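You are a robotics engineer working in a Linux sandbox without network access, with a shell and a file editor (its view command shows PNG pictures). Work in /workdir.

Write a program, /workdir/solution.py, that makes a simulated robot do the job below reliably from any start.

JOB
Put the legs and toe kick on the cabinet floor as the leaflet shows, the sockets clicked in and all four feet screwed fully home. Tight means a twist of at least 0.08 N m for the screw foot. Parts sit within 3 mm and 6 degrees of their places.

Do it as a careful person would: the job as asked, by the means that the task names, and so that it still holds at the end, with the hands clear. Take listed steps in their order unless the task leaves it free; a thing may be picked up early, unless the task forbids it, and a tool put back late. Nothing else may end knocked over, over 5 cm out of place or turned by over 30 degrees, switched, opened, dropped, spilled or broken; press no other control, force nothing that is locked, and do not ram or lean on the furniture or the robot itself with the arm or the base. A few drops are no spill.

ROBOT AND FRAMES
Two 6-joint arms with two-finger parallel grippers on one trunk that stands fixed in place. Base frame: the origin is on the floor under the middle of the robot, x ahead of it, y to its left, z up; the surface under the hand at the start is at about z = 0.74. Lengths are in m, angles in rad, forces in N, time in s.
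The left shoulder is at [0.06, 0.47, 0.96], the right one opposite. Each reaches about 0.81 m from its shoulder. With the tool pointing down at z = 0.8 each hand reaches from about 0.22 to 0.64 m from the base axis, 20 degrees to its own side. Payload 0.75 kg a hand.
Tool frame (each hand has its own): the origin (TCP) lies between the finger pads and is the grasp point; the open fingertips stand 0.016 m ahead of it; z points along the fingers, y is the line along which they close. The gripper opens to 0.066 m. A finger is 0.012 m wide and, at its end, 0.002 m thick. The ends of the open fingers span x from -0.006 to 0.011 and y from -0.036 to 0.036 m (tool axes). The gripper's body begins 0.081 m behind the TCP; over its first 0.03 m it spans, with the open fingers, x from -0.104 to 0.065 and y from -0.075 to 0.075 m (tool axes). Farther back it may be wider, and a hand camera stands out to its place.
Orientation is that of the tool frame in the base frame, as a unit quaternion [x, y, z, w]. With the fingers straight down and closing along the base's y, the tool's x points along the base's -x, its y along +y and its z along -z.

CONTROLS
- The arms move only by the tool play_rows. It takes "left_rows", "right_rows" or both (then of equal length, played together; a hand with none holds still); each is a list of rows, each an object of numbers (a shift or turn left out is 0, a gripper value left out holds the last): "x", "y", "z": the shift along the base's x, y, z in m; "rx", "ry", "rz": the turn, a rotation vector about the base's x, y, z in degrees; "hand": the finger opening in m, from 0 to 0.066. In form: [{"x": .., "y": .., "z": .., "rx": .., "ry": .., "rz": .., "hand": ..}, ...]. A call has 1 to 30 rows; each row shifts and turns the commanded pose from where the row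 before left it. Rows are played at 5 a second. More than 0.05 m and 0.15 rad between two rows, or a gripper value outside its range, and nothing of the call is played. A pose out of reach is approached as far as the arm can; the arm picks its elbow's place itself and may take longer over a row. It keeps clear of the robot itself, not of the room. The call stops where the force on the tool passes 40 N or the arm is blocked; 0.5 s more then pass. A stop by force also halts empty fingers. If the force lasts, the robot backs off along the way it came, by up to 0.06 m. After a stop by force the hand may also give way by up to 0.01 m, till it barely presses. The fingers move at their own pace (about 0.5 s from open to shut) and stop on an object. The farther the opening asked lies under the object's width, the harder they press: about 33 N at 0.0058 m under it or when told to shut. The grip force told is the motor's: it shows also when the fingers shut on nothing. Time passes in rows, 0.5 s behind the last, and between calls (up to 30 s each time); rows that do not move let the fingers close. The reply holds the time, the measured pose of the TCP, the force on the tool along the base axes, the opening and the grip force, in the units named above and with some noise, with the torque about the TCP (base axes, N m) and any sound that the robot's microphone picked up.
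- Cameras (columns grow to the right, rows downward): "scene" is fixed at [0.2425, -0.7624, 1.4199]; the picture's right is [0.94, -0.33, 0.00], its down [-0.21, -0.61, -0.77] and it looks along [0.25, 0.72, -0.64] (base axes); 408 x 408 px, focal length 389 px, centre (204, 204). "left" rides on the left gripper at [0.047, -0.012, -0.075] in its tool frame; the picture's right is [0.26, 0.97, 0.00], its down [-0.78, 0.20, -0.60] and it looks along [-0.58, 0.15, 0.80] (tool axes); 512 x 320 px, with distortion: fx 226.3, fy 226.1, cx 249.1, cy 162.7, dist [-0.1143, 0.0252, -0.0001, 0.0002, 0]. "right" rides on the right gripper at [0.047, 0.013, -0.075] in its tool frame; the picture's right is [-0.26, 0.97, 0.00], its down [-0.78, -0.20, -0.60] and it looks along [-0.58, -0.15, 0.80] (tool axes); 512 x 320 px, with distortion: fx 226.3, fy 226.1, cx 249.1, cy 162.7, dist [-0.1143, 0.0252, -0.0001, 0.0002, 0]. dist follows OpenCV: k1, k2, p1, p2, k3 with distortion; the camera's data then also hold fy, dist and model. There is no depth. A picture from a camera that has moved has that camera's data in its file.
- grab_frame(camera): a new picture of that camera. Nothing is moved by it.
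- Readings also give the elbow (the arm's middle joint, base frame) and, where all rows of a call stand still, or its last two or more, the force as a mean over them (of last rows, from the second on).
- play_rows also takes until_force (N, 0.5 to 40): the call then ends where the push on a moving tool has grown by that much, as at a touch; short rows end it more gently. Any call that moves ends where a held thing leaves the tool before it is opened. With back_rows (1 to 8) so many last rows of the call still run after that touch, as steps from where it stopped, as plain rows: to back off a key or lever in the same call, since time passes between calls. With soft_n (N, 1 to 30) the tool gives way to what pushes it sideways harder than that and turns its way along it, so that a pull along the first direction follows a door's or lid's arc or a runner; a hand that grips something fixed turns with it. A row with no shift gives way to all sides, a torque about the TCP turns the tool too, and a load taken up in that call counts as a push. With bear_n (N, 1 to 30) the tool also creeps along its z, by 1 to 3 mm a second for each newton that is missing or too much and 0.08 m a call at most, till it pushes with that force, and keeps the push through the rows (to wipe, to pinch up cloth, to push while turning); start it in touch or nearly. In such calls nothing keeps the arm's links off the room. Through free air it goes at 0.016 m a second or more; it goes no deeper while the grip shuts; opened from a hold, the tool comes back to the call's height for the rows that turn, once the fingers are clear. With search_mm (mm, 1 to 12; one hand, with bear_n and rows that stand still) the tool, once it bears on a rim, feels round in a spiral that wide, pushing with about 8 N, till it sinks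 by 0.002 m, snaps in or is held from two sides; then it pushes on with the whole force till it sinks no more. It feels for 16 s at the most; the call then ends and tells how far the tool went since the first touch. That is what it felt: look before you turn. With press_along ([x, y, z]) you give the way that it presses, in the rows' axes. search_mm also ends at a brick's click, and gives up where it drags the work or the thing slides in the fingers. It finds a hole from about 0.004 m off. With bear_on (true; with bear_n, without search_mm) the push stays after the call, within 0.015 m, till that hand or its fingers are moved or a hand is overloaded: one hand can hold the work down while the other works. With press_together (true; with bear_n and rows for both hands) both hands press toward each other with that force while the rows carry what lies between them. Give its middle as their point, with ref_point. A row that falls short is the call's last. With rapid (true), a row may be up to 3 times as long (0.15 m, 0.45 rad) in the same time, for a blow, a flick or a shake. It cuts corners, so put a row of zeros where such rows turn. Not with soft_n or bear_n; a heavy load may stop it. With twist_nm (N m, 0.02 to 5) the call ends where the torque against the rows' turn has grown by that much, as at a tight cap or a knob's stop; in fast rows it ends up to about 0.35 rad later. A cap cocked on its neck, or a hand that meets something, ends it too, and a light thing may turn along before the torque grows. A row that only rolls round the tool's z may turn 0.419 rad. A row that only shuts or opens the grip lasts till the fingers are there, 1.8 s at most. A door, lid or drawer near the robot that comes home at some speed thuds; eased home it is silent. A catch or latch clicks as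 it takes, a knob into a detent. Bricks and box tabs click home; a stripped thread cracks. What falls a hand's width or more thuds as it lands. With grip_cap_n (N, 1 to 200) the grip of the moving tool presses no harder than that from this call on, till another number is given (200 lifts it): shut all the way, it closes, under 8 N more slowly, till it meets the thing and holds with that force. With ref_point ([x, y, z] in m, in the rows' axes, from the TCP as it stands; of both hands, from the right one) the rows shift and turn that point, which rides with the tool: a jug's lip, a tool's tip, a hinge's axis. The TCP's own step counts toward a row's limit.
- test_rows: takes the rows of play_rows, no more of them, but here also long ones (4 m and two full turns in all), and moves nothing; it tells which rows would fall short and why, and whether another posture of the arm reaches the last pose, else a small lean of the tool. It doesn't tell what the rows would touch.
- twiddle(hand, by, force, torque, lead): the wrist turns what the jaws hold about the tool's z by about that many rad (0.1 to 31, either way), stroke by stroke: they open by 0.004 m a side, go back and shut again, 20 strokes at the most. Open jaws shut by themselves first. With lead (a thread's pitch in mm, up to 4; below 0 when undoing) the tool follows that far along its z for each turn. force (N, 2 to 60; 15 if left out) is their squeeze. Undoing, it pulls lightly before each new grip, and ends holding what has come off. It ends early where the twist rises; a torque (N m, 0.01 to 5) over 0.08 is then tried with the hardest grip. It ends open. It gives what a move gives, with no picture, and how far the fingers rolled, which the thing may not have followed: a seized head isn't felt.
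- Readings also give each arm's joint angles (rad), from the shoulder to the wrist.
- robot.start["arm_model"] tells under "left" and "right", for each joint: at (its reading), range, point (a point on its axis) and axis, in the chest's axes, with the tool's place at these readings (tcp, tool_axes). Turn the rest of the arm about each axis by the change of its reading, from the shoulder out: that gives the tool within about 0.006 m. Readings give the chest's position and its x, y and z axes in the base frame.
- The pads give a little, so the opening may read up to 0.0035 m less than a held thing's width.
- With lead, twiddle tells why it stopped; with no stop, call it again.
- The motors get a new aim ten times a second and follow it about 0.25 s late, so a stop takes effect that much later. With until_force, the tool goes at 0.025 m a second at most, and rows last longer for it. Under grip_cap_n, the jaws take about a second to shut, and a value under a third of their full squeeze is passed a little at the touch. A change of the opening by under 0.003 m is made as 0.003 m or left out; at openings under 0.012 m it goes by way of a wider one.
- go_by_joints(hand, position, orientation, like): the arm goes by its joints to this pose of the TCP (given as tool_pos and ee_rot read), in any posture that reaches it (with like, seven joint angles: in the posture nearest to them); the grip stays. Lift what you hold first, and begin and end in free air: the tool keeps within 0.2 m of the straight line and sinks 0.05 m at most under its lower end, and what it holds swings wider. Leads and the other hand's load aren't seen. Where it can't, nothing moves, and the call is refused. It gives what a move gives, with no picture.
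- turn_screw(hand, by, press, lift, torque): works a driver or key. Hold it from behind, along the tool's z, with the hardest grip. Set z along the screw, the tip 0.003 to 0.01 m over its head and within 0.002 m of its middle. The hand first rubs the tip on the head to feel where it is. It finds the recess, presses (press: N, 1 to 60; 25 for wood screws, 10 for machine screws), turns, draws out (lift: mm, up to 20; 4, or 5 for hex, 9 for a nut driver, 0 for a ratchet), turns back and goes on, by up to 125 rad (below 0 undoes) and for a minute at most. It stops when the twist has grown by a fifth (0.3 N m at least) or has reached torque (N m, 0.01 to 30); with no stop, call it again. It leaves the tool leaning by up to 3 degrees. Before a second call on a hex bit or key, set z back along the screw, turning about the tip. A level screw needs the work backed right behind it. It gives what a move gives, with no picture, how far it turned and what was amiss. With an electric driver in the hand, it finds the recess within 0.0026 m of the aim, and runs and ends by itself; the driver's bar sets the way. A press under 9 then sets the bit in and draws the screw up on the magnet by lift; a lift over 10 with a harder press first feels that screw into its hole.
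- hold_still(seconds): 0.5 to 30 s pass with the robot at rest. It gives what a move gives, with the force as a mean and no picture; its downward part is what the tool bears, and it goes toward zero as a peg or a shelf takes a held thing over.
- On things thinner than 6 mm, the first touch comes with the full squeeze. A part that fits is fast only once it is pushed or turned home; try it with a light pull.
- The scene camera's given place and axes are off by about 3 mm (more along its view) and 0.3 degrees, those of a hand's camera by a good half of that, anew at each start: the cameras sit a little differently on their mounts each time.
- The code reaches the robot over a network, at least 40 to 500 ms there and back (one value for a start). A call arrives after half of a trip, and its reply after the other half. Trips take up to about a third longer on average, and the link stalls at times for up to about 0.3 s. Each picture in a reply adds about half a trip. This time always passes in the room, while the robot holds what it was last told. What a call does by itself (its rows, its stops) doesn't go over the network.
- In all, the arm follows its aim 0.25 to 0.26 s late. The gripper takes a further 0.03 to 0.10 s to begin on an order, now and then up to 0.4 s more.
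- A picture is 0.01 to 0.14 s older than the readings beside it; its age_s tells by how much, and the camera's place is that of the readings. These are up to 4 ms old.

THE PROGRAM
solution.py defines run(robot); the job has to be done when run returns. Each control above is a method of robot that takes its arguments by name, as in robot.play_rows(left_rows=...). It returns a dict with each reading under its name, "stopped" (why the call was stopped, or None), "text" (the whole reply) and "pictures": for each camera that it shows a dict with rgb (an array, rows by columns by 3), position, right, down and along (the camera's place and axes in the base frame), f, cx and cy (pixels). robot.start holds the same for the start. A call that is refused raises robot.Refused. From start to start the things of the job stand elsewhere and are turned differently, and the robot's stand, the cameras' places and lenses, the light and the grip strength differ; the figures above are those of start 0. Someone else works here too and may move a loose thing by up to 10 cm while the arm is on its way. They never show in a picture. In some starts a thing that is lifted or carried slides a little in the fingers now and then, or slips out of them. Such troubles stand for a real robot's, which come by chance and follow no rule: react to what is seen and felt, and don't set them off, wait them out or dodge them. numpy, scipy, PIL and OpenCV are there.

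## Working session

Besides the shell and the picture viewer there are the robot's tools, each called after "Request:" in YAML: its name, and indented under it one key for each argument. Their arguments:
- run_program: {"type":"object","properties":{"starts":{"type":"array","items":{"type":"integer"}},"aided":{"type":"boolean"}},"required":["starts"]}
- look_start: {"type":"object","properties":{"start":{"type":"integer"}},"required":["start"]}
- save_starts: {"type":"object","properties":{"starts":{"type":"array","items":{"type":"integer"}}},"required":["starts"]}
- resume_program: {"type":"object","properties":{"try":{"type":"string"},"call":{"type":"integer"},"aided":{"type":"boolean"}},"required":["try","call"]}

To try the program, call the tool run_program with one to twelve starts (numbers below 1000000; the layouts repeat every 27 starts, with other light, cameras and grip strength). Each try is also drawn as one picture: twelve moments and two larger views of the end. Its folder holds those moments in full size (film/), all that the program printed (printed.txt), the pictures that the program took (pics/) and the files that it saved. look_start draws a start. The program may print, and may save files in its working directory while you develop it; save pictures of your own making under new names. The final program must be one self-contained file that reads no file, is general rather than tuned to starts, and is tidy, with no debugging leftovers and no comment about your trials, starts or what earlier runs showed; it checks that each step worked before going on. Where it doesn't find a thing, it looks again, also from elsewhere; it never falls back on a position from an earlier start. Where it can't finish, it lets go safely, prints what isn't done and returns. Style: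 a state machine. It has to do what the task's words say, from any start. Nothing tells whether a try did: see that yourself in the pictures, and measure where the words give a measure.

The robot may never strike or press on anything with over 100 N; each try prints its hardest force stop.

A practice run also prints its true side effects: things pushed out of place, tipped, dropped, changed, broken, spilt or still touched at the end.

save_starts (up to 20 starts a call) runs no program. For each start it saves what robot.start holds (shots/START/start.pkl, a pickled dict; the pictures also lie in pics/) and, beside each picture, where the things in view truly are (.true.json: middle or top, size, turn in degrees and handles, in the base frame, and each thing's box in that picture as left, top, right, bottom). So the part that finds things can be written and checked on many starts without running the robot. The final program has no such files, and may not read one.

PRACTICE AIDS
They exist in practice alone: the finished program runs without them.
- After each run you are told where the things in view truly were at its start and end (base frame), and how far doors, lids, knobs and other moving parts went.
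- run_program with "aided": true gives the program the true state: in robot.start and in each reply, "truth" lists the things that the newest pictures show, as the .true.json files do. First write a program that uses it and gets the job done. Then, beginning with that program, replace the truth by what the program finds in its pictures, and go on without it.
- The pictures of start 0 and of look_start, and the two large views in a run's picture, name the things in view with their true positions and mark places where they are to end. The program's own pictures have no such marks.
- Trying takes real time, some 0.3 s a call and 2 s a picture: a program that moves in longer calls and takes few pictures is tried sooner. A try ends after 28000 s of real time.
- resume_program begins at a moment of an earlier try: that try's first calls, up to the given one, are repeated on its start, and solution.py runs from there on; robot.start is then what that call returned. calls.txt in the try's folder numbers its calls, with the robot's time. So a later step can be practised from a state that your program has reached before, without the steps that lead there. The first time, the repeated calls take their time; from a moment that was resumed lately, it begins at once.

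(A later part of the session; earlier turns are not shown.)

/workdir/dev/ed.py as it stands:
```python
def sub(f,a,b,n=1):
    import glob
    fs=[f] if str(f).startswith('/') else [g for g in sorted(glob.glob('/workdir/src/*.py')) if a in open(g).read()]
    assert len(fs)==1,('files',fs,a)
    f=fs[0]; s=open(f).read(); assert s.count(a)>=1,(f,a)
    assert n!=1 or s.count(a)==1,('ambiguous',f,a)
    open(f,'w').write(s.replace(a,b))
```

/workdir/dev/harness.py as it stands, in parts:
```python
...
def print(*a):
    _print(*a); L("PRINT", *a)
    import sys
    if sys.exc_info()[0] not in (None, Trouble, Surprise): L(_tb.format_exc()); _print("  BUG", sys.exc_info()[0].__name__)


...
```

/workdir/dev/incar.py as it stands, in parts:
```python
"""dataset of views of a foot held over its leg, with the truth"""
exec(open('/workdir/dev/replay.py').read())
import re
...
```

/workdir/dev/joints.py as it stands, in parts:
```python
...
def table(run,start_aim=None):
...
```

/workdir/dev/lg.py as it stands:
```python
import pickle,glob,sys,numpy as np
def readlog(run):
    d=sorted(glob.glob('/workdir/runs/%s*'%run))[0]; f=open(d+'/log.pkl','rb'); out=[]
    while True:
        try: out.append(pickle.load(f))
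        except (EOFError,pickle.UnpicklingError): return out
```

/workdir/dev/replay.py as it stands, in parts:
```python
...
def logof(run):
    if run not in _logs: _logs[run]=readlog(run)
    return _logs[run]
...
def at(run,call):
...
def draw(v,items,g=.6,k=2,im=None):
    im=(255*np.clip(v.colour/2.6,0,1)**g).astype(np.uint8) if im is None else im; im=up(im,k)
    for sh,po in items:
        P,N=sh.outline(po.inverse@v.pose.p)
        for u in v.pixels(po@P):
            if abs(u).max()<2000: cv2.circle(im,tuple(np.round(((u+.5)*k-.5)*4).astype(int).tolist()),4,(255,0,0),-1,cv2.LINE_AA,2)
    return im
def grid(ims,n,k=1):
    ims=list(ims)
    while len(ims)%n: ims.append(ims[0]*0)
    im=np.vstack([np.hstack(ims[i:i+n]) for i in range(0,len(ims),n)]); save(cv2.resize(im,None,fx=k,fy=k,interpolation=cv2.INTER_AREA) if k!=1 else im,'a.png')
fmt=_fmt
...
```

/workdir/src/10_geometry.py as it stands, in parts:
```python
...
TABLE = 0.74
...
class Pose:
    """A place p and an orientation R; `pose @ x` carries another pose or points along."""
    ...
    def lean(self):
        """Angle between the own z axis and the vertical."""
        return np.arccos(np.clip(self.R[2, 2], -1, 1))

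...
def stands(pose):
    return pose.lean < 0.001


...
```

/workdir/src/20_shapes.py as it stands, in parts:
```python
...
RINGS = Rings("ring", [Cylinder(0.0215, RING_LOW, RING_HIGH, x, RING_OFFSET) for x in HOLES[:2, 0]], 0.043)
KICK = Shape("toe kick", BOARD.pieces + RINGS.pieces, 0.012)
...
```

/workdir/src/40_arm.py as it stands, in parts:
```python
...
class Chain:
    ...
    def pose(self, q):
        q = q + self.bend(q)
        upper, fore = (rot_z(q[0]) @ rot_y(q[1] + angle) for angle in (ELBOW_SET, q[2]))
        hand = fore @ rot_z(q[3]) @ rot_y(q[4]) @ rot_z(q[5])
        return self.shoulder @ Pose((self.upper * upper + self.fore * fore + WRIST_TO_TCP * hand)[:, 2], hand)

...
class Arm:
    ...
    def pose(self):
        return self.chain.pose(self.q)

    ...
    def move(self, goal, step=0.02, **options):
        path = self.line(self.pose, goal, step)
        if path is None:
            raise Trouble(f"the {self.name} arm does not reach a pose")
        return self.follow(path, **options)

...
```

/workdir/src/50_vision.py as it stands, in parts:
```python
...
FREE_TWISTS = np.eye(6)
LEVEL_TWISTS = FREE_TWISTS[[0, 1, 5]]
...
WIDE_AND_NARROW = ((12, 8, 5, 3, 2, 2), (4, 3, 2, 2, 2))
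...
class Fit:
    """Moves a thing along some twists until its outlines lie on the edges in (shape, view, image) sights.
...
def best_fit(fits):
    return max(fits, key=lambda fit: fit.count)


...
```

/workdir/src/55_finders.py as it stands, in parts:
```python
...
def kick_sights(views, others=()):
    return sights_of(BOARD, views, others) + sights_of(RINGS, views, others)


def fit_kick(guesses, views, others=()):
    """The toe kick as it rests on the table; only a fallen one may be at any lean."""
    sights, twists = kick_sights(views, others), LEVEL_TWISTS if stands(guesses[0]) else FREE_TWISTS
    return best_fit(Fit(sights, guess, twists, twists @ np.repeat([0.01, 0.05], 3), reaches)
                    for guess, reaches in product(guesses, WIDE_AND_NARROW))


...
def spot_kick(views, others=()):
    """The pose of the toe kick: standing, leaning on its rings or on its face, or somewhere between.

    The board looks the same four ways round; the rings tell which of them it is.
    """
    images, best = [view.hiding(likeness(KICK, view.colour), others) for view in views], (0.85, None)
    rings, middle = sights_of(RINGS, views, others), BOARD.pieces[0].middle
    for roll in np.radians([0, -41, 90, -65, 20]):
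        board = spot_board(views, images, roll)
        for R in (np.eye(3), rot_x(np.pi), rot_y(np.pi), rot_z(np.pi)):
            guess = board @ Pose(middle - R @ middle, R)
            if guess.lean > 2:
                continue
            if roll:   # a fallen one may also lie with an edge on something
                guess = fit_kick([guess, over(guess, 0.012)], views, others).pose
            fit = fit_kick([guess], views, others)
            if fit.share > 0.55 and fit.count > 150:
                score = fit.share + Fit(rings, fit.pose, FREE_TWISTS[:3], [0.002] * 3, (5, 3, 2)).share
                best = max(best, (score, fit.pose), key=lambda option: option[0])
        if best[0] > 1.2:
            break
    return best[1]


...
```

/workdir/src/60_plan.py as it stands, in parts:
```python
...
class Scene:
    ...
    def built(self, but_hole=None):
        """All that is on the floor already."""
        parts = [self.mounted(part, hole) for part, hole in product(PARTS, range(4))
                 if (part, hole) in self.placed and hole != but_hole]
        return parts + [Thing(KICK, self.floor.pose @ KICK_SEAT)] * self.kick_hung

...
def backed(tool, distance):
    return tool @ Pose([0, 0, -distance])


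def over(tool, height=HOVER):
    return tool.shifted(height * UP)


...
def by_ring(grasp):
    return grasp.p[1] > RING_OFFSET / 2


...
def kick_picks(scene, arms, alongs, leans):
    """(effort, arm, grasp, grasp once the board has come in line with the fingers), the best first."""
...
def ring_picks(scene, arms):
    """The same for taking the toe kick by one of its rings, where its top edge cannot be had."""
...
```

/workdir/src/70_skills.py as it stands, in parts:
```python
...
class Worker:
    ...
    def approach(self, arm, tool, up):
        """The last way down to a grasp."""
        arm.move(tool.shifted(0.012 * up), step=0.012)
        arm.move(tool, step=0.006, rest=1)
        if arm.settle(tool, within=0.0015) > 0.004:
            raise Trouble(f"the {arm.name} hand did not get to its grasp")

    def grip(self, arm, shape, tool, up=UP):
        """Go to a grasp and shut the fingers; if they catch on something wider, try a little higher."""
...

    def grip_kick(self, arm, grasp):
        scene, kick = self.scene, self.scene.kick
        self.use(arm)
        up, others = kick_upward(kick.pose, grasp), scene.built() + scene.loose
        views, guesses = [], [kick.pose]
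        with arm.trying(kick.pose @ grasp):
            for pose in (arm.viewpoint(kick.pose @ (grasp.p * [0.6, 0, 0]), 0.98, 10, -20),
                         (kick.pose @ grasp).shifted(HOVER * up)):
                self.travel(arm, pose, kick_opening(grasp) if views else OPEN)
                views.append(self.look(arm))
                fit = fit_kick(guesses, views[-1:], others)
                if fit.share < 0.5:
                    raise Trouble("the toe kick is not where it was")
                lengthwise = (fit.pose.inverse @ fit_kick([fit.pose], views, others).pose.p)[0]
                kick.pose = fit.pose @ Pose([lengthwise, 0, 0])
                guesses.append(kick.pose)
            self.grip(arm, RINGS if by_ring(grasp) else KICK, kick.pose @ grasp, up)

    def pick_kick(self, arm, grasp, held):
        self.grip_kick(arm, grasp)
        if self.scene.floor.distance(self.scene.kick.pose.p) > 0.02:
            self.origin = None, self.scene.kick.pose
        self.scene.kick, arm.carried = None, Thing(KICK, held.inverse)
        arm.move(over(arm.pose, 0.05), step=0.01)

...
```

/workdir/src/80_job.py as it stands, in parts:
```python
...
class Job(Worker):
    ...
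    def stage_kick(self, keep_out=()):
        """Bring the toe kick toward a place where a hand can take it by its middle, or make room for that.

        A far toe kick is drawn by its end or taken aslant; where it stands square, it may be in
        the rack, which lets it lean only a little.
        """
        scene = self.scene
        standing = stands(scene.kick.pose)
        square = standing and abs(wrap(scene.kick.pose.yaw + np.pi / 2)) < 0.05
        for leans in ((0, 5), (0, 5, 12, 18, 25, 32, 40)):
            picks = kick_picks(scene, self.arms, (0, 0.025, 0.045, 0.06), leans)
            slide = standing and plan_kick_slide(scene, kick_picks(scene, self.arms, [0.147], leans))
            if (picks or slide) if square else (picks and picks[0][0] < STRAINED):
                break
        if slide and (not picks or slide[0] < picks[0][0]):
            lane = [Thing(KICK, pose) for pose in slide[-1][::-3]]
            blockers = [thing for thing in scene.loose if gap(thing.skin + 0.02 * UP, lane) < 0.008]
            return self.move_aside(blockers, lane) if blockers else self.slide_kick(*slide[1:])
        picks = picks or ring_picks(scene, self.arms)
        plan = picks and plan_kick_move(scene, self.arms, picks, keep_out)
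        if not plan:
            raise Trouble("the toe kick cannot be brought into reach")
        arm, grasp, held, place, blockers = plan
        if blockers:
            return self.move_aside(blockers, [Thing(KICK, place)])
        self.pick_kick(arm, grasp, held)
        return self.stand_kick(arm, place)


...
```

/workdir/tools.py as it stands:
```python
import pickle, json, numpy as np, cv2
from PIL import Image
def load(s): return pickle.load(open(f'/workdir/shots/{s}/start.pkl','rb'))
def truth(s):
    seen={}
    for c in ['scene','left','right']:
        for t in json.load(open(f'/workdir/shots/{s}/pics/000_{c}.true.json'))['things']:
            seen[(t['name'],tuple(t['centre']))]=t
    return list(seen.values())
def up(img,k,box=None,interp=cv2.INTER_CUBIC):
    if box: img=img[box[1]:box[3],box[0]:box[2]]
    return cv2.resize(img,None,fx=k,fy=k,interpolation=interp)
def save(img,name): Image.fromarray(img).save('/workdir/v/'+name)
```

```bash
cd /workdir && cat > /tmp/e.py <<'E'
exec(open('/workdir/dev/ed.py').read())
sub(0,"""        picks = picks or ring_picks(scene, self.arms)
""","""        picks = picks or ring_picks(scene, self.arms) or kick_picks(scene, self.arms, (0, 0.03, 0.06), (46, 52, 58))
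""")
E
python /tmp/e.py; cat mk.py; cat dev/x_fast.py; python mk.py resume=065_start94:455,065_start98:425,065_start100:395,065_start93:398,065_start90:363 extra=dev/x_fast.py "stop=job.troubles>2 or job.scene.kick_down"; ls runs | tail -3
```

```text
"""mk.py [clean] [resume=RUN:CALL] [stop=expr] [v] [extra=file]"""
import sys,glob
o=dict(a.split('=',1) if '=' in a else (a,'1') for a in sys.argv[1:])
s='\n\n'.join(open(f).read().strip('\n')+'\n' for f in sorted(glob.glob('/workdir/src/*.py')))
if 'clean' not in o:
    r=o.get('resume'); r=r and [(x.split(':')[0],int(x.split(':')[1])) for x in r.split(',')]
    s+='\nRESUME=%r\nVERBOSE=%r\nSTOP=lambda job:%s\n'%(r,'v' in o,o.get('stop','False'))
    s+='TRACED="pick set_down insert push_home check_seated screw stroke lead_floor slide_kick pick_kick stand_kick hang_kick seat_kick watch_kick check_kick is_home take_stock read_scene approach".split()\n'
    s+='QUIET="foot_at_rest fit_floor fit_carried fit_part fit_raised_kick fit_kick ring_rise kick_miss spot_kick settle lower".split()\n'
    s+='DROP=%s\n'%o.get('drop','None')
    if 'extra' in o: s+=open(o['extra']).read()
    s+=open('/workdir/dev/harness.py').read()
open('/workdir/solution.py','w').write(s)
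def _screw(job, arm, hole): job.scene.tight.add(hole)
Job.screw = _screw
Job.on_check = lambda job: State.DONE
065_start97
065_start98
065_start99
```

Request:
resume_program:
  try: "065_start98"
  call: 425
  aided: true

```text
start 98: the program ran to its end; ended at 1180 s after 87 calls; force stops 1, the hardest at 40 N; side effects: none; picture: runs/066_start98/film.png
truly, at the start (base frame, m): cabinet floor middle [0.485, -0.049, 0.749], turned -91.0 degrees; cabinet leg middle [0.462, 0.164, 0.782], turned 18.0 degrees; cabinet leg middle [0.398, 0.169, 0.782], turned 21.0 degrees; cabinet leg middle [0.36, -0.461, 0.782], turned -175.0 degrees; cabinet leg middle [0.575, -0.341, 0.782], turned -122.0 degrees; toe kick middle [0.716, -0.093, 0.781], turned -83.0 degrees; leg socket middle [0.722, 0.288, 0.76], turned 101.0 degrees; leg socket middle [0.611, 0.384, 0.76], turned 167.0 degrees; leg socket middle [0.558, 0.209, 0.76], turned 95.0 degrees; leg socket middle [0.486, 0.405, 0.76], turned -153.0 degrees; screw foot middle [0.352, -0.331, 0.757], turned -109.0 degrees; screw foot middle [0.493, -0.295, 0.757], turned -175.0 degrees; screw foot middle [0.554, -0.47, 0.757], turned 0.0 degrees; screw foot middle [0.665, -0.45, 0.757], turned 24.0 degrees
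truly, at the end (base frame, m): cabinet floor middle [0.387, 0.008, 0.749], turned -85.0 degrees; cabinet leg middle [0.456, 0.125, 0.806], turned -18.0 degrees; cabinet leg middle [0.327, 0.112, 0.806], turned 52.0 degrees; cabinet leg middle [0.348, -0.107, 0.806], turned -111.0 degrees; cabinet leg middle [0.477, -0.094, 0.806], turned -5.0 degrees; toe kick middle [0.327, 0.001, 0.799], turned -85.0 degrees; leg socket middle [0.348, -0.107, 0.768], turned 73.0 degrees; leg socket middle [0.477, -0.094, 0.768], turned 170.0 degrees; leg socket middle [0.327, 0.112, 0.768], turned 67.0 degrees; leg socket middle [0.456, 0.125, 0.768], turned 102.0 degrees; screw foot middle [0.352, -0.331, 0.757], turned -109.0 degrees; screw foot middle [0.493, -0.295, 0.757], turned -175.0 degrees; screw foot middle [0.554, -0.47, 0.757], turned 0.0 degrees; screw foot middle [0.693, -0.466, 0.757], turned 12.0 degrees
troubles 0 calls 512
```

Request:
resume_program:
  try: "065_start93"
  call: 398
  aided: true

```text
start 93: the program ran to its end; ended at 1275 s after 146 calls; force stops 0; side effects: none; picture: runs/067_start93/film.png
truly, at the start (base frame, m): cabinet floor middle [0.402, 0.027, 0.749], turned -91.0 degrees; cabinet leg middle [0.469, 0.373, 0.782], turned 86.0 degrees; cabinet leg middle [0.487, 0.229, 0.782], turned -178.0 degrees; cabinet leg middle [0.633, 0.209, 0.782], turned 65.0 degrees; cabinet leg middle [0.621, -0.307, 0.782], turned 38.0 degrees; toe kick middle [0.587, -0.008, 0.781], turned -90.0 degrees; leg socket middle [0.331, 0.268, 0.76], turned -81.0 degrees; leg socket middle [0.658, 0.314, 0.76], turned -109.0 degrees; leg socket middle [0.386, 0.424, 0.76], turned -82.0 degrees; leg socket middle [0.562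, 0.324, 0.76], turned 165.0 degrees; screw foot middle [0.427, -0.214, 0.757], turned -119.0 degrees; screw foot middle [0.531, -0.396, 0.757], turned 13.0 degrees; screw foot middle [0.338, -0.324, 0.757], turned 13.0 degrees; screw foot middle [0.531, -0.268, 0.757], turned -14.0 degrees
truly, at the end (base frame, m): cabinet floor middle [0.361, -0.005, 0.749], turned -93.0 degrees; cabinet leg middle [0.317, 0.107, 0.806], turned 32.0 degrees; cabinet leg middle [0.447, 0.1, 0.806], turned 93.0 degrees; cabinet leg middle [0.436, -0.119, 0.806], turned 81.0 degrees; cabinet leg middle [0.306, -0.113, 0.806], turned 76.0 degrees; toe kick middle [0.301, -0.002, 0.799], turned -93.0 degrees; leg socket middle [0.316, 0.107, 0.768], turned -110.0 degrees; leg socket middle [0.305, -0.113, 0.768], turned -167.0 degrees; leg socket middle [0.435, -0.119, 0.768], turned -81.0 degrees; leg socket middle [0.446, 0.1, 0.768], turned 51.0 degrees; screw foot middle [0.427, -0.214, 0.757], turned -119.0 degrees; screw foot middle [0.531, -0.396, 0.757], turned 13.0 degrees; screw foot middle [0.338, -0.324, 0.757], turned 13.0 degrees; screw foot middle [0.531, -0.268, 0.757], turned -14.0 degrees
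KICK: the right arm does not reach a pose
troubles 1 calls 544
```

```bash
cd /workdir && for r in 066_start98 067_start93; do echo == $r; grep -v "=fit_part\|=fit_floor\|ring_rise\|=fit_raised\|=lower\|=settle" runs/$r/log.txt | awk '/hang_kick/{exit} 1' | grep -v "^      =fit_kick" | cut -c1-170 | head -40; done
```

```text
== 066_start98
PRINT resume ('065_start98', 425) 0.00210775116589159
STEP KICK call 425 t0 cpu0
> pick_kick R <[ 0.   0.  61.8] y-0.0 l40.0> <[ 0.  0. 70.] y-0.0 l0.0> #425
  =fit_kick#429 <[ 583.3 -297.2  740.4] y-76.7 l46.0> share 0.97 n 198
  =fit_kick#429 <[ 583.2 -297.3  740.5] y-76.7 l46.5> share 0.97 n 198
  =fit_kick#433 <[ 580.9 -293.6  741.4] y-76.9 l41.0> share 0.88 n 139
  =fit_kick#433 <[ 581.7 -295.4  742.9] y-76.9 l40.5> share 0.93 n 332
  > approach R <[ 620.9 -286.4  788.1] y-76.9 l1.1> [   1.    -3.9 1000. ] #433
  #440 t1023 r 30  p [ 617.7 -283.7  795.5] F [ 1.6 -0.2  0.4] M [-5. 29. -1.] o11.5 stopped in row 7 (right hand): the force on the tool passed its limit at 40 N (the re
> stand_kick R <[ 565. -300.  740.] y-75.0 l0.0> #440
STEP KICK call 453 t1054 cpu2
> pick_kick R <[ 0.  0. 70.] y-0.0 l0.0> <[ 0.  0. 70.] y-0.0 l0.0> #453
  =fit_kick#456 <[ 564.7 -298.5  740. ] y-75.9 l0.0> share 0.88 n 192
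  =fit_kick#456 <[ 564.7 -298.5  740. ] y-75.8 l0.0> share 0.89 n 193
  =fit_kick#459 <[ 565.4 -298.7  740. ] y-75.8 l0.0> share 0.82 n 166
  =fit_kick#459 <[ 565.3 -298.6  740. ] y-75.9 l0.0> share 0.85 n 359
  > approach R <[ 565.4 -298.6  810. ] y-75.8 l0.0> [   0.    0. 1000.] #459
== 067_start93
PRINT resume ('065_start93', 398) 0.0023733286396574365
STEP RECOVER call 398 t0 cpu0
> take_stock #400
  > read_scene [12] #429
    =spot_kick#429 <[ 614.8 -327.3  743.5] y-89.6 l40.1>
    = True
STEP KICK call 429 t962 cpu18
> pick_kick R <[ 0.   0.  56.5] y7.9 l52.7> <[ 0.  0. 70.] y-0.0 l10.0> #429
  =fit_kick#432 <[ 616.1 -328.7  741.1] y-89.7 l45.5> share 0.92 n 214
  =fit_kick#432 <[ 615.9 -328.8  741.2] y-89.8 l46.5> share 0.94 n 219
  =fit_kick#435 <[ 611.8 -287.6  730.1] y-89.7 l61.7> share 0.89 n 159
  =fit_kick#435 <[ 611.7 -289.   730.3] y-89.7 l62.3> share 0.60 n 196
  > approach R <[ 661.6 -288.7  756.9] y-91.5 l13.8> [-201.4 -177.3  963.3] #435
PRINT KICK: the right arm does not reach a pose
STEP RECOVER call 435 t1000 cpu21
> take_stock #439
  > read_scene [12] #468
    =spot_kick#468 <[ 614.9 -327.5  743.3] y-89.6 l40.0>
    = True
STEP KICK call 468 t1093 cpu28
> pick_kick R <[60.   0.  59.3] y-165.3 l49.2> <[60.  0. 70.] y180.0 l20.0> #468
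  =fit_kick#472 <[ 615.7 -328.4  741.7] y-89.4 l45.7> share 0.98 n 196
  =fit_kick#472 <[ 615.6 -328.5  741.8] y-89.4 l46.2> share 0.98 n 196
  =fit_kick#475 <[ 614.1 -328.1  742.8] y-89.7 l40.7> share 0.92 n 122
  =fit_kick#475 <[ 614.5 -327.   744.2] y-89.8 l40.4> share 0.91 n 299
  > approach R <[ 653.1 -386.7  787.9] y92.2 l20.5> [ -95.  -346.   933.4] #475
> stand_kick R <[ 595. -330.  740.] y-90.0 l0.0> #479
STEP KICK call 492 t1159 cpu30
> pick_kick R <[ 0.  0. 70.] y-0.0 l0.0> <[ 0.  0. 70.] y-0.0 l0.0> #492
  =fit_kick#495 <[ 595.2 -323.1  740. ] y-90.0 l0.0> share 0.86 n 205
  =fit_kick#495 <[ 595.2 -323.1  740. ] y-90.0 l0.0> share 0.86 n 205
  =fit_kick#497 <[ 595.  -308.7  740. ] y-90.0 l0.0> share 0.76 n 174
  =fit_kick#497 <[ 595.  -323.1  740. ] y-89.9 l0.0> share 0.83 n 376
  > approach R <[ 595.  -323.1  810. ] y-90.0 l0.0> [   0.    0. 1000.] #497
```

```bash
cd /workdir && cat > /tmp/a.py <<'E'
exec(open('/workdir/dev/replay.py').read())
def fk(guesses, views, others=()):
    sights, twists = kick_sights(views, others), LEVEL_TWISTS if stands(guesses[0]) else FREE_TWISTS
    fits=[Fit(sights, guess, twists, twists @ np.repeat([0.01, 0.05], 3), reaches) for guess, reaches in product(guesses, WIDE_AND_NARROW)]
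    return best_fit([fit for fit in fits if (fit.pose @ KICK.skin)[:, 2].min() > TABLE - 0.006] or fits)
for run,cs in (('067_start93',(432,435)),('067_start93',(472,475)),('066_start98',(429,433)),('065_start94',(459,466)),('065_start100',(399,406)),('065_start98',(429,435))):
    for f in (fit_kick,fk):
        views=[]
        for c in cs:
            job,v=at(run,c); sc=job.scene
            if not views: guesses=[sc.kick.pose]; k0=sc.kick.pose
            views.append(v); others=sc.built()+sc.loose
            fit=f(guesses,views[-1:],others)
            l=(fit.pose.inverse @ f([fit.pose], views, others).pose.p)[0]
            p=fit.pose@Pose([l,0,0]); guesses.append(p)
            print(run,c,f.__name__,fmt(p),round(fit.share,2),'top shift',(p@[0,0,.082]-k0@[0,0,.082])*1e3, round(((p@KICK.skin)[:,2].min()-TABLE)*1e3))
E
python /tmp/a.py
```

```text
067_start93 432 fit_kick <[ 616.1 -328.8  741.1] y-89.7 l45.5> 0.92 top shift [ 6.9 -1.5 -7.6] -10
067_start93 435 fit_kick <[ 611.8 -289.   730.1] y-89.7 l61.7> 0.89 top shift [ 16.3  38.5 -37.2] -40
067_start93 432 fk <[ 616.1 -328.8  741.1] y-89.7 l45.5> 0.92 top shift [ 6.9 -1.5 -7.6] -10
067_start93 435 fk <[ 613.9 -326.4  742.7] y-89.8 l41.2> 0.95 top shift [ 0.3  1.  -1.8] -3
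067_start93 472 fit_kick <[ 615.7 -328.5  741.7] y-89.4 l45.7> 0.98 top shift [ 6.7 -1.2 -7.1] -10
067_start93 475 fit_kick <[ 614.1 -327.   742.8] y-89.7 l40.7> 0.92 top shift [-0.1  0.8 -1.2] -2
067_start93 472 fk <[ 615.7 -328.5  741.7] y-89.4 l45.7> 0.98 top shift [ 6.7 -1.2 -7.1] -10
067_start93 475 fk <[ 614.1 -327.   742.8] y-89.7 l40.7> 0.92 top shift [-0.1  0.8 -1.2] -2
066_start98 429 fit_kick <[ 583.3 -297.2  740.4] y-76.7 l46.0> 0.97 top shift [ 7.3  0.2 -8.9] -12
066_start98 433 fit_kick <[ 581.4 -295.4  741.4] y-76.9 l41.0> 0.88 top shift [ 0.4  0.8 -3. ] -4
066_start98 429 fk <[ 583.3 -297.2  740.4] y-76.7 l46.0> 0.97 top shift [ 7.3  0.2 -8.9] -12
066_start98 433 fk <[ 581.4 -295.4  741.4] y-76.9 l41.0> 0.88 top shift [ 0.4  0.8 -3. ] -4
065_start94 459 fit_kick <[506.3 360.1 739.9] y-91.2 l46.0> 1.0 top shift [ 7.3  1.6 -9.4] -12
065_start94 466 fit_kick <[510.1 359.1 749.7] y-91.3 l47.8> 0.8 top shift [12.8 -1.1 -1.5] -6
065_start94 459 fk <[506.3 360.1 739.9] y-91.2 l46.0> 1.0 top shift [ 7.3  1.6 -9.4] -12
065_start94 466 fk <[510.1 358.6 749.7] y-91.3 l47.8> 0.8 top shift [12.8 -1.7 -1.5] -6
065_start100 399 fit_kick <[ 537.8 -222.3  752.9] y-57.5 l43.7> 0.93 top shift [ 2.2 -0.4 -0.9] -3
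065_start100 406 fit_kick <[ 531.9 -221.8  751.9] y-57.6 l42.8> 0.89 top shift [-4.9  0.4 -1.1] -2
065_start100 399 fk <[ 537.8 -222.3  752.9] y-57.5 l43.7> 0.93 top shift [ 2.2 -0.4 -0.9] -3
065_start100 406 fk <[ 531.9 -221.8  751.9] y-57.6 l42.8> 0.89 top shift [-4.9  0.4 -1.1] -2
065_start98 429 fit_kick <[ 583.3 -297.1  740.7] y-76.6 l45.9> 0.97 top shift [ 7.3  0.3 -8.6] -12
065_start98 435 fit_kick <[ 581.  -295.4  741.7] y-76.8 l41.0> 0.88 top shift [ 0.   0.8 -2.7] -4
065_start98 429 fk <[ 583.3 -297.1  740.7] y-76.6 l45.9> 0.97 top shift [ 7.3  0.3 -8.6] -12
065_start98 435 fk <[ 581.  -295.4  741.7] y-76.8 l41.0> 0.88 top shift [ 0.   0.8 -2.7] -4
```

```bash
cd /workdir && cat > /tmp/e.py <<'E'
exec(open('/workdir/dev/ed.py').read())
sub(0,'''def fit_kick(guesses, views, others=()):
    """The toe kick as it rests on the table; only a fallen one may be at any lean."""
    sights, twists = kick_sights(views, others), LEVEL_TWISTS if stands(guesses[0]) else FREE_TWISTS
''','''def fit_kick(guesses, views, others=(), twists=LEVEL_TWISTS):
    """The toe kick as it rests on the table."""
    sights = kick_sights(views, others)
''')
sub(0,'''            if roll:   # a fallen one may also lie with an edge on something
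                guess = fit_kick([guess, over(guess, 0.012)], views, others).pose
            fit = fit_kick([guess], views, others)
''','''            if roll:   # a fallen one may be at any lean, also with an edge on something
                guess = fit_kick([guess, over(guess, 0.012)], views, others, FREE_TWISTS).pose
            fit = fit_kick([guess], views, others, FREE_TWISTS if roll else LEVEL_TWISTS)
''')
E
python /tmp/e.py; sed -i 's/for f in (fit_kick,fk)/for f in (fit_kick,)/' /tmp/a.py; python /tmp/a.py; grep -n "def nudged" -A6 src/10_geometry.py; grep -n "def lean" -A4 src/10_geometry.py
```

```text
067_start93 432 fit_kick <[ 615.2 -326.9  743.5] y-89.6 l40.1> 0.91 top shift [0.4 0.4 0. ] -1
067_start93 435 fit_kick <[ 614.1 -326.8  743.5] y-89.6 l40.1> 0.97 top shift [-0.8  0.4  0. ] -1
067_start93 472 fit_kick <[ 615.3 -327.   743.3] y-89.6 l40.0> 0.97 top shift [0.4 0.5 0. ] -1
067_start93 475 fit_kick <[ 614.2 -327.6  743.3] y-89.6 l40.0> 0.84 top shift [-0.7 -0.   0. ] -1
066_start98 429 fit_kick <[ 581.5 -295.4  743.5] y-76.8 l40.0> 0.88 top shift [-0.6  0.8 -0. ] -1
066_start98 433 fit_kick <[ 581.9 -295.8  743.5] y-77.0 l40.0> 0.92 top shift [-0.2  0.2  0. ] -1
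065_start94 459 fit_kick <[504.7 358.  743.4] y-91.0 l40.0> 0.91 top shift [-0.7 -0.8  0. ] -1
065_start94 466 fit_kick <[505.1 357.7 743.4] y-90.6 l40.0> 0.9 top shift [-0.3 -0.8  0. ] -1
065_start100 399 fit_kick <[ 537.4 -221.2  752.9] y-57.9 l42.7> 0.93 top shift [0.8 0.2 0. ] -1
065_start100 406 fit_kick <[ 533.2 -223.   753. ] y-57.7 l42.7> 0.89 top shift [-3.4 -1.4  0.1] -1
065_start98 429 fit_kick <[ 581.6 -295.2  743.5] y-76.8 l40.0> 0.9 top shift [-0.4  0.9  0. ] -1
065_start98 435 fit_kick <[ 581.7 -295.9  743.5] y-77.0 l40.0> 0.84 top shift [-0.4  0.1  0. ] -1
110:    def nudged(self, twist):
111-        """Shifted by twist[:3] and turned about its own origin by twist[3:]."""
112-        return Pose(self.p + twist[:3], matrix_of(twist[3:]) @ self.R)
113-
114-    def way_to(self, other):
115-        return np.r_[other.p - self.p, turn_of(other.R @ self.R.T)]
116-
103:    def lean(self):
104-        """Angle between the own z axis and the vertical."""
105-        return np.arccos(np.clip(self.R[2, 2], -1, 1))
106-
107-    def shifted(self, shift):
```

```bash
cd /workdir && python mk.py resume=065_start94:455,065_start100:395,065_start90:363,065_start91:137 extra=dev/x_fast.py "stop=job.troubles>3 or job.scene.kick_down"
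```

```text
(no output)
```

Request:
resume_program:
  try: "065_start94"
  call: 455
  aided: true

```text
start 94: the program ran to its end; ended at 1282 s after 115 calls; force stops 2, the hardest at 40 N; side effects: none; picture: runs/068_start94/film.png
truly, at the start (base frame, m): cabinet floor middle [0.423, 0.09, 0.749], turned -84.0 degrees; cabinet leg middle [0.381, 0.421, 0.782], turned -131.0 degrees; cabinet leg middle [0.65, 0.323, 0.782], turned -14.0 degrees; cabinet leg middle [0.418, -0.161, 0.782], turned -82.0 degrees; cabinet leg middle [0.51, -0.181, 0.782], turned -150.0 degrees; toe kick middle [0.621, 0.07, 0.781], turned -90.0 degrees; leg socket middle [0.379, 0.348, 0.76], turned 8.0 degrees; leg socket middle [0.578, 0.351, 0.76], turned 90.0 degrees; leg socket middle [0.511, 0.479, 0.76], turned 153.0 degrees; leg socket middle [0.389, 0.532, 0.76], turned -3.0 degrees; screw foot middle [0.339, -0.15, 0.757], turned 95.0 degrees; screw foot middle [0.399, -0.246, 0.757], turned -120.0 degrees; screw foot middle [0.561, -0.261, 0.757], turned 82.0 degrees; screw foot middle [0.321, -0.217, 0.757], turned 93.0 degrees
truly, at the end (base frame, m): cabinet floor middle [0.36, 0.046, 0.749], turned -98.0 degrees; cabinet leg middle [0.325, 0.161, 0.806], turned 171.0 degrees; cabinet leg middle [0.454, 0.144, 0.806], turned -129.0 degrees; cabinet leg middle [0.425, -0.074, 0.806], turned -15.0 degrees; cabinet leg middle [0.297, -0.058, 0.806], turned -124.0 degrees; toe kick middle [0.301, 0.052, 0.799], turned -97.0 degrees; leg socket middle [0.325, 0.161, 0.768], turned 3.0 degrees; leg socket middle [0.454, 0.144, 0.768], turned -31.0 degrees; leg socket middle [0.296, -0.057, 0.768], turned 88.0 degrees; leg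 socket middle [0.425, -0.074, 0.768], turned -23.0 degrees; screw foot middle [0.339, -0.15, 0.757], turned 95.0 degrees; screw foot middle [0.399, -0.246, 0.757], turned -120.0 degrees; screw foot middle [0.561, -0.261, 0.757], turned 82.0 degrees; screw foot middle [0.321, -0.217, 0.757], turned 93.0 degrees
troubles 0 calls 570
```

Request:
resume_program:
  try: "065_start100"
  call: 395
  aided: true

```text
start 100: the program ran to its end; ended at 1166 s after 111 calls; force stops 1, the hardest at 40 N; side effects: none; picture: runs/069_start100/film.png
truly, at the start (base frame, m): cabinet floor middle [0.391, -0.079, 0.749], turned -90.0 degrees; cabinet leg middle [0.6, 0.202, 0.782], turned -173.0 degrees; cabinet leg middle [0.378, 0.123, 0.782], turned 19.0 degrees; cabinet leg middle [0.296, -0.3, 0.782], turned 14.0 degrees; cabinet leg middle [0.343, -0.415, 0.782], turned -9.0 degrees; toe kick middle [0.621, -0.08, 0.781], turned -90.0 degrees; leg socket middle [0.317, 0.218, 0.76], turned 163.0 degrees; leg socket middle [0.365, 0.386, 0.76], turned -151.0 degrees; leg socket middle [0.509, 0.144, 0.76], turned 143.0 degrees; leg socket middle [0.462, 0.275, 0.76], turned -79.0 degrees; screw foot middle [0.472, -0.334, 0.757], turned 50.0 degrees; screw foot middle [0.39, -0.29, 0.757], turned 101.0 degrees; screw foot middle [0.539, -0.447, 0.757], turned -80.0 degrees; screw foot middle [0.555, -0.311, 0.757], turned 133.0 degrees
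truly, at the end (base frame, m): cabinet floor middle [0.35, -0.015, 0.749], turned -89.0 degrees; cabinet leg middle [0.298, 0.094, 0.806], turned 155.0 degrees; cabinet leg middle [0.427, 0.097, 0.806], turned -54.0 degrees; cabinet leg middle [0.302, -0.126, 0.806], turned 34.0 degrees; cabinet leg middle [0.432, -0.123, 0.806], turned 98.0 degrees; toe kick middle [0.29, -0.016, 0.799], turned -89.0 degrees; leg socket middle [0.297, 0.094, 0.768], turned 151.0 degrees; leg socket middle [0.427, 0.097, 0.768], turned 104.0 degrees; leg socket middle [0.302, -0.126, 0.768], turned 114.0 degrees; leg socket middle [0.432, -0.123, 0.768], turned -53.0 degrees; screw foot middle [0.472, -0.334, 0.757], turned 50.0 degrees; screw foot middle [0.39, -0.29, 0.757], turned 101.0 degrees; screw foot middle [0.539, -0.447, 0.757], turned -80.0 degrees; screw foot middle [0.555, -0.311, 0.757], turned 133.0 degrees
troubles 0 calls 506
```

Request:
resume_program:
  try: "065_start90"
  call: 363
  aided: true

```text
start 90: the program ran to its end; ended at 1472 s after 220 calls; force stops 1, the hardest at 40 N; side effects: cl kick is still touched; picture: runs/070_start90/film.png
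truly, at the start (base frame, m): cabinet floor middle [0.425, -0.055, 0.749], turned -88.0 degrees; cabinet leg middle [0.486, 0.17, 0.782], turned -100.0 degrees; cabinet leg middle [0.405, 0.147, 0.782], turned 49.0 degrees; cabinet leg middle [0.588, -0.304, 0.782], turned -21.0 degrees; cabinet leg middle [0.429, -0.427, 0.782], turned 130.0 degrees; toe kick middle [0.621, -0.08, 0.781], turned -90.0 degrees; leg socket middle [0.409, 0.276, 0.76], turned 27.0 degrees; leg socket middle [0.313, 0.247, 0.76], turned 146.0 degrees; leg socket middle [0.618, 0.19, 0.76], turned 60.0 degrees; leg socket middle [0.512, 0.341, 0.76], turned 48.0 degrees; screw foot middle [0.56, -0.414, 0.757], turned -130.0 degrees; screw foot middle [0.335, -0.443, 0.757], turned -125.0 degrees; screw foot middle [0.456, -0.287, 0.757], turned -1.0 degrees; screw foot middle [0.343, -0.279, 0.757], turned -15.0 degrees
truly, at the end (base frame, m): cabinet floor middle [0.347, -0.054, 0.749], turned -80.0 degrees; cabinet leg middle [0.277, 0.045, 0.806], turned -129.0 degrees; cabinet leg middle [0.405, 0.069, 0.806], turned -18.0 degrees; cabinet leg middle [0.445, -0.148, 0.806], turned 92.0 degrees; cabinet leg middle [0.317, -0.172, 0.806], turned -174.0 degrees; toe kick middle [0.638, -0.109, 0.763], turned -90.0 degrees; leg socket middle [0.445, -0.148, 0.768], turned 66.0 degrees; leg socket middle [0.277, 0.045, 0.768], turned 145.0 degrees; leg socket middle [0.317, -0.171, 0.768], turned 33.0 degrees; leg socket middle [0.405, 0.069, 0.768], turned -44.0 degrees; screw foot middle [0.56, -0.414, 0.757], turned -130.0 degrees; screw foot middle [0.335, -0.443, 0.757], turned -125.0 degrees; screw foot middle [0.456, -0.287, 0.757], turned -1.0 degrees; screw foot middle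 [0.343, -0.279, 0.757], turned -15.0 degrees; leaflet middle [0.817, -0.117, 0.873], turned -79.0 degrees
KICK: the right hand missed the toe kick
KICK: the right hand missed the toe kick
KICK: the right hand missed the toe kick
KICK: the right hand missed the toe kick
troubles 4 calls 583
```

Request:
resume_program:
  try: "065_start91"
  call: 137
  aided: true

```text
start 91: the program ran to its end; ended at 1072 s after 326 calls; force stops 1, the hardest at 40 N; side effects: none; picture: runs/071_start91/film.png
truly, at the start (base frame, m): cabinet floor middle [0.47, 0.07, 0.749], turned -90.0 degrees; cabinet leg middle [0.434, 0.349, 0.782], turned -16.0 degrees; cabinet leg middle [0.471, 0.282, 0.782], turned 128.0 degrees; cabinet leg middle [0.633, -0.119, 0.782], turned -73.0 degrees; cabinet leg middle [0.422, -0.114, 0.782], turned -98.0 degrees; toe kick middle [0.671, 0.07, 0.781], turned -90.0 degrees; leg socket middle [0.391, 0.474, 0.76], turned -40.0 degrees; leg socket middle [0.357, 0.352, 0.76], turned 138.0 degrees; leg socket middle [0.577, 0.418, 0.76], turned -14.0 degrees; leg socket middle [0.636, 0.292, 0.76], turned -29.0 degrees; screw foot middle [0.44, -0.197, 0.757], turned -136.0 degrees; screw foot middle [0.48, -0.388, 0.757], turned -76.0 degrees; screw foot middle [0.412, -0.314, 0.757], turned 98.0 degrees; screw foot middle [0.561, -0.266, 0.757], turned 170.0 degrees
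truly, at the end (base frame, m): cabinet floor middle [0.382, -0.002, 0.749], turned -94.0 degrees; cabinet leg middle [0.338, 0.111, 0.806], turned -65.0 degrees; cabinet leg middle [0.468, 0.103, 0.806], turned 35.0 degrees; cabinet leg middle [0.325, -0.108, 0.806], turned -37.0 degrees; cabinet leg middle [0.455, -0.117, 0.806], turned -26.0 degrees; toe kick middle [0.321, 0.002, 0.799], turned -94.0 degrees; leg socket middle [0.454, -0.116, 0.768], turned -41.0 degrees; leg socket middle [0.339, 0.111, 0.768], turned 102.0 degrees; leg socket middle [0.468, 0.103, 0.768], turned -128.0 degrees; leg socket middle [0.325, -0.108, 0.768], turned -46.0 degrees; screw foot middle [0.44, -0.197, 0.757], turned -136.0 degrees; screw foot middle [0.48, -0.388, 0.757], turned -76.0 degrees; screw foot middle [0.412, -0.314, 0.757], turned 98.0 degrees; screw foot middle [0.561, -0.266, 0.757], turned 170.0 degrees
troubles 0 calls 463
```

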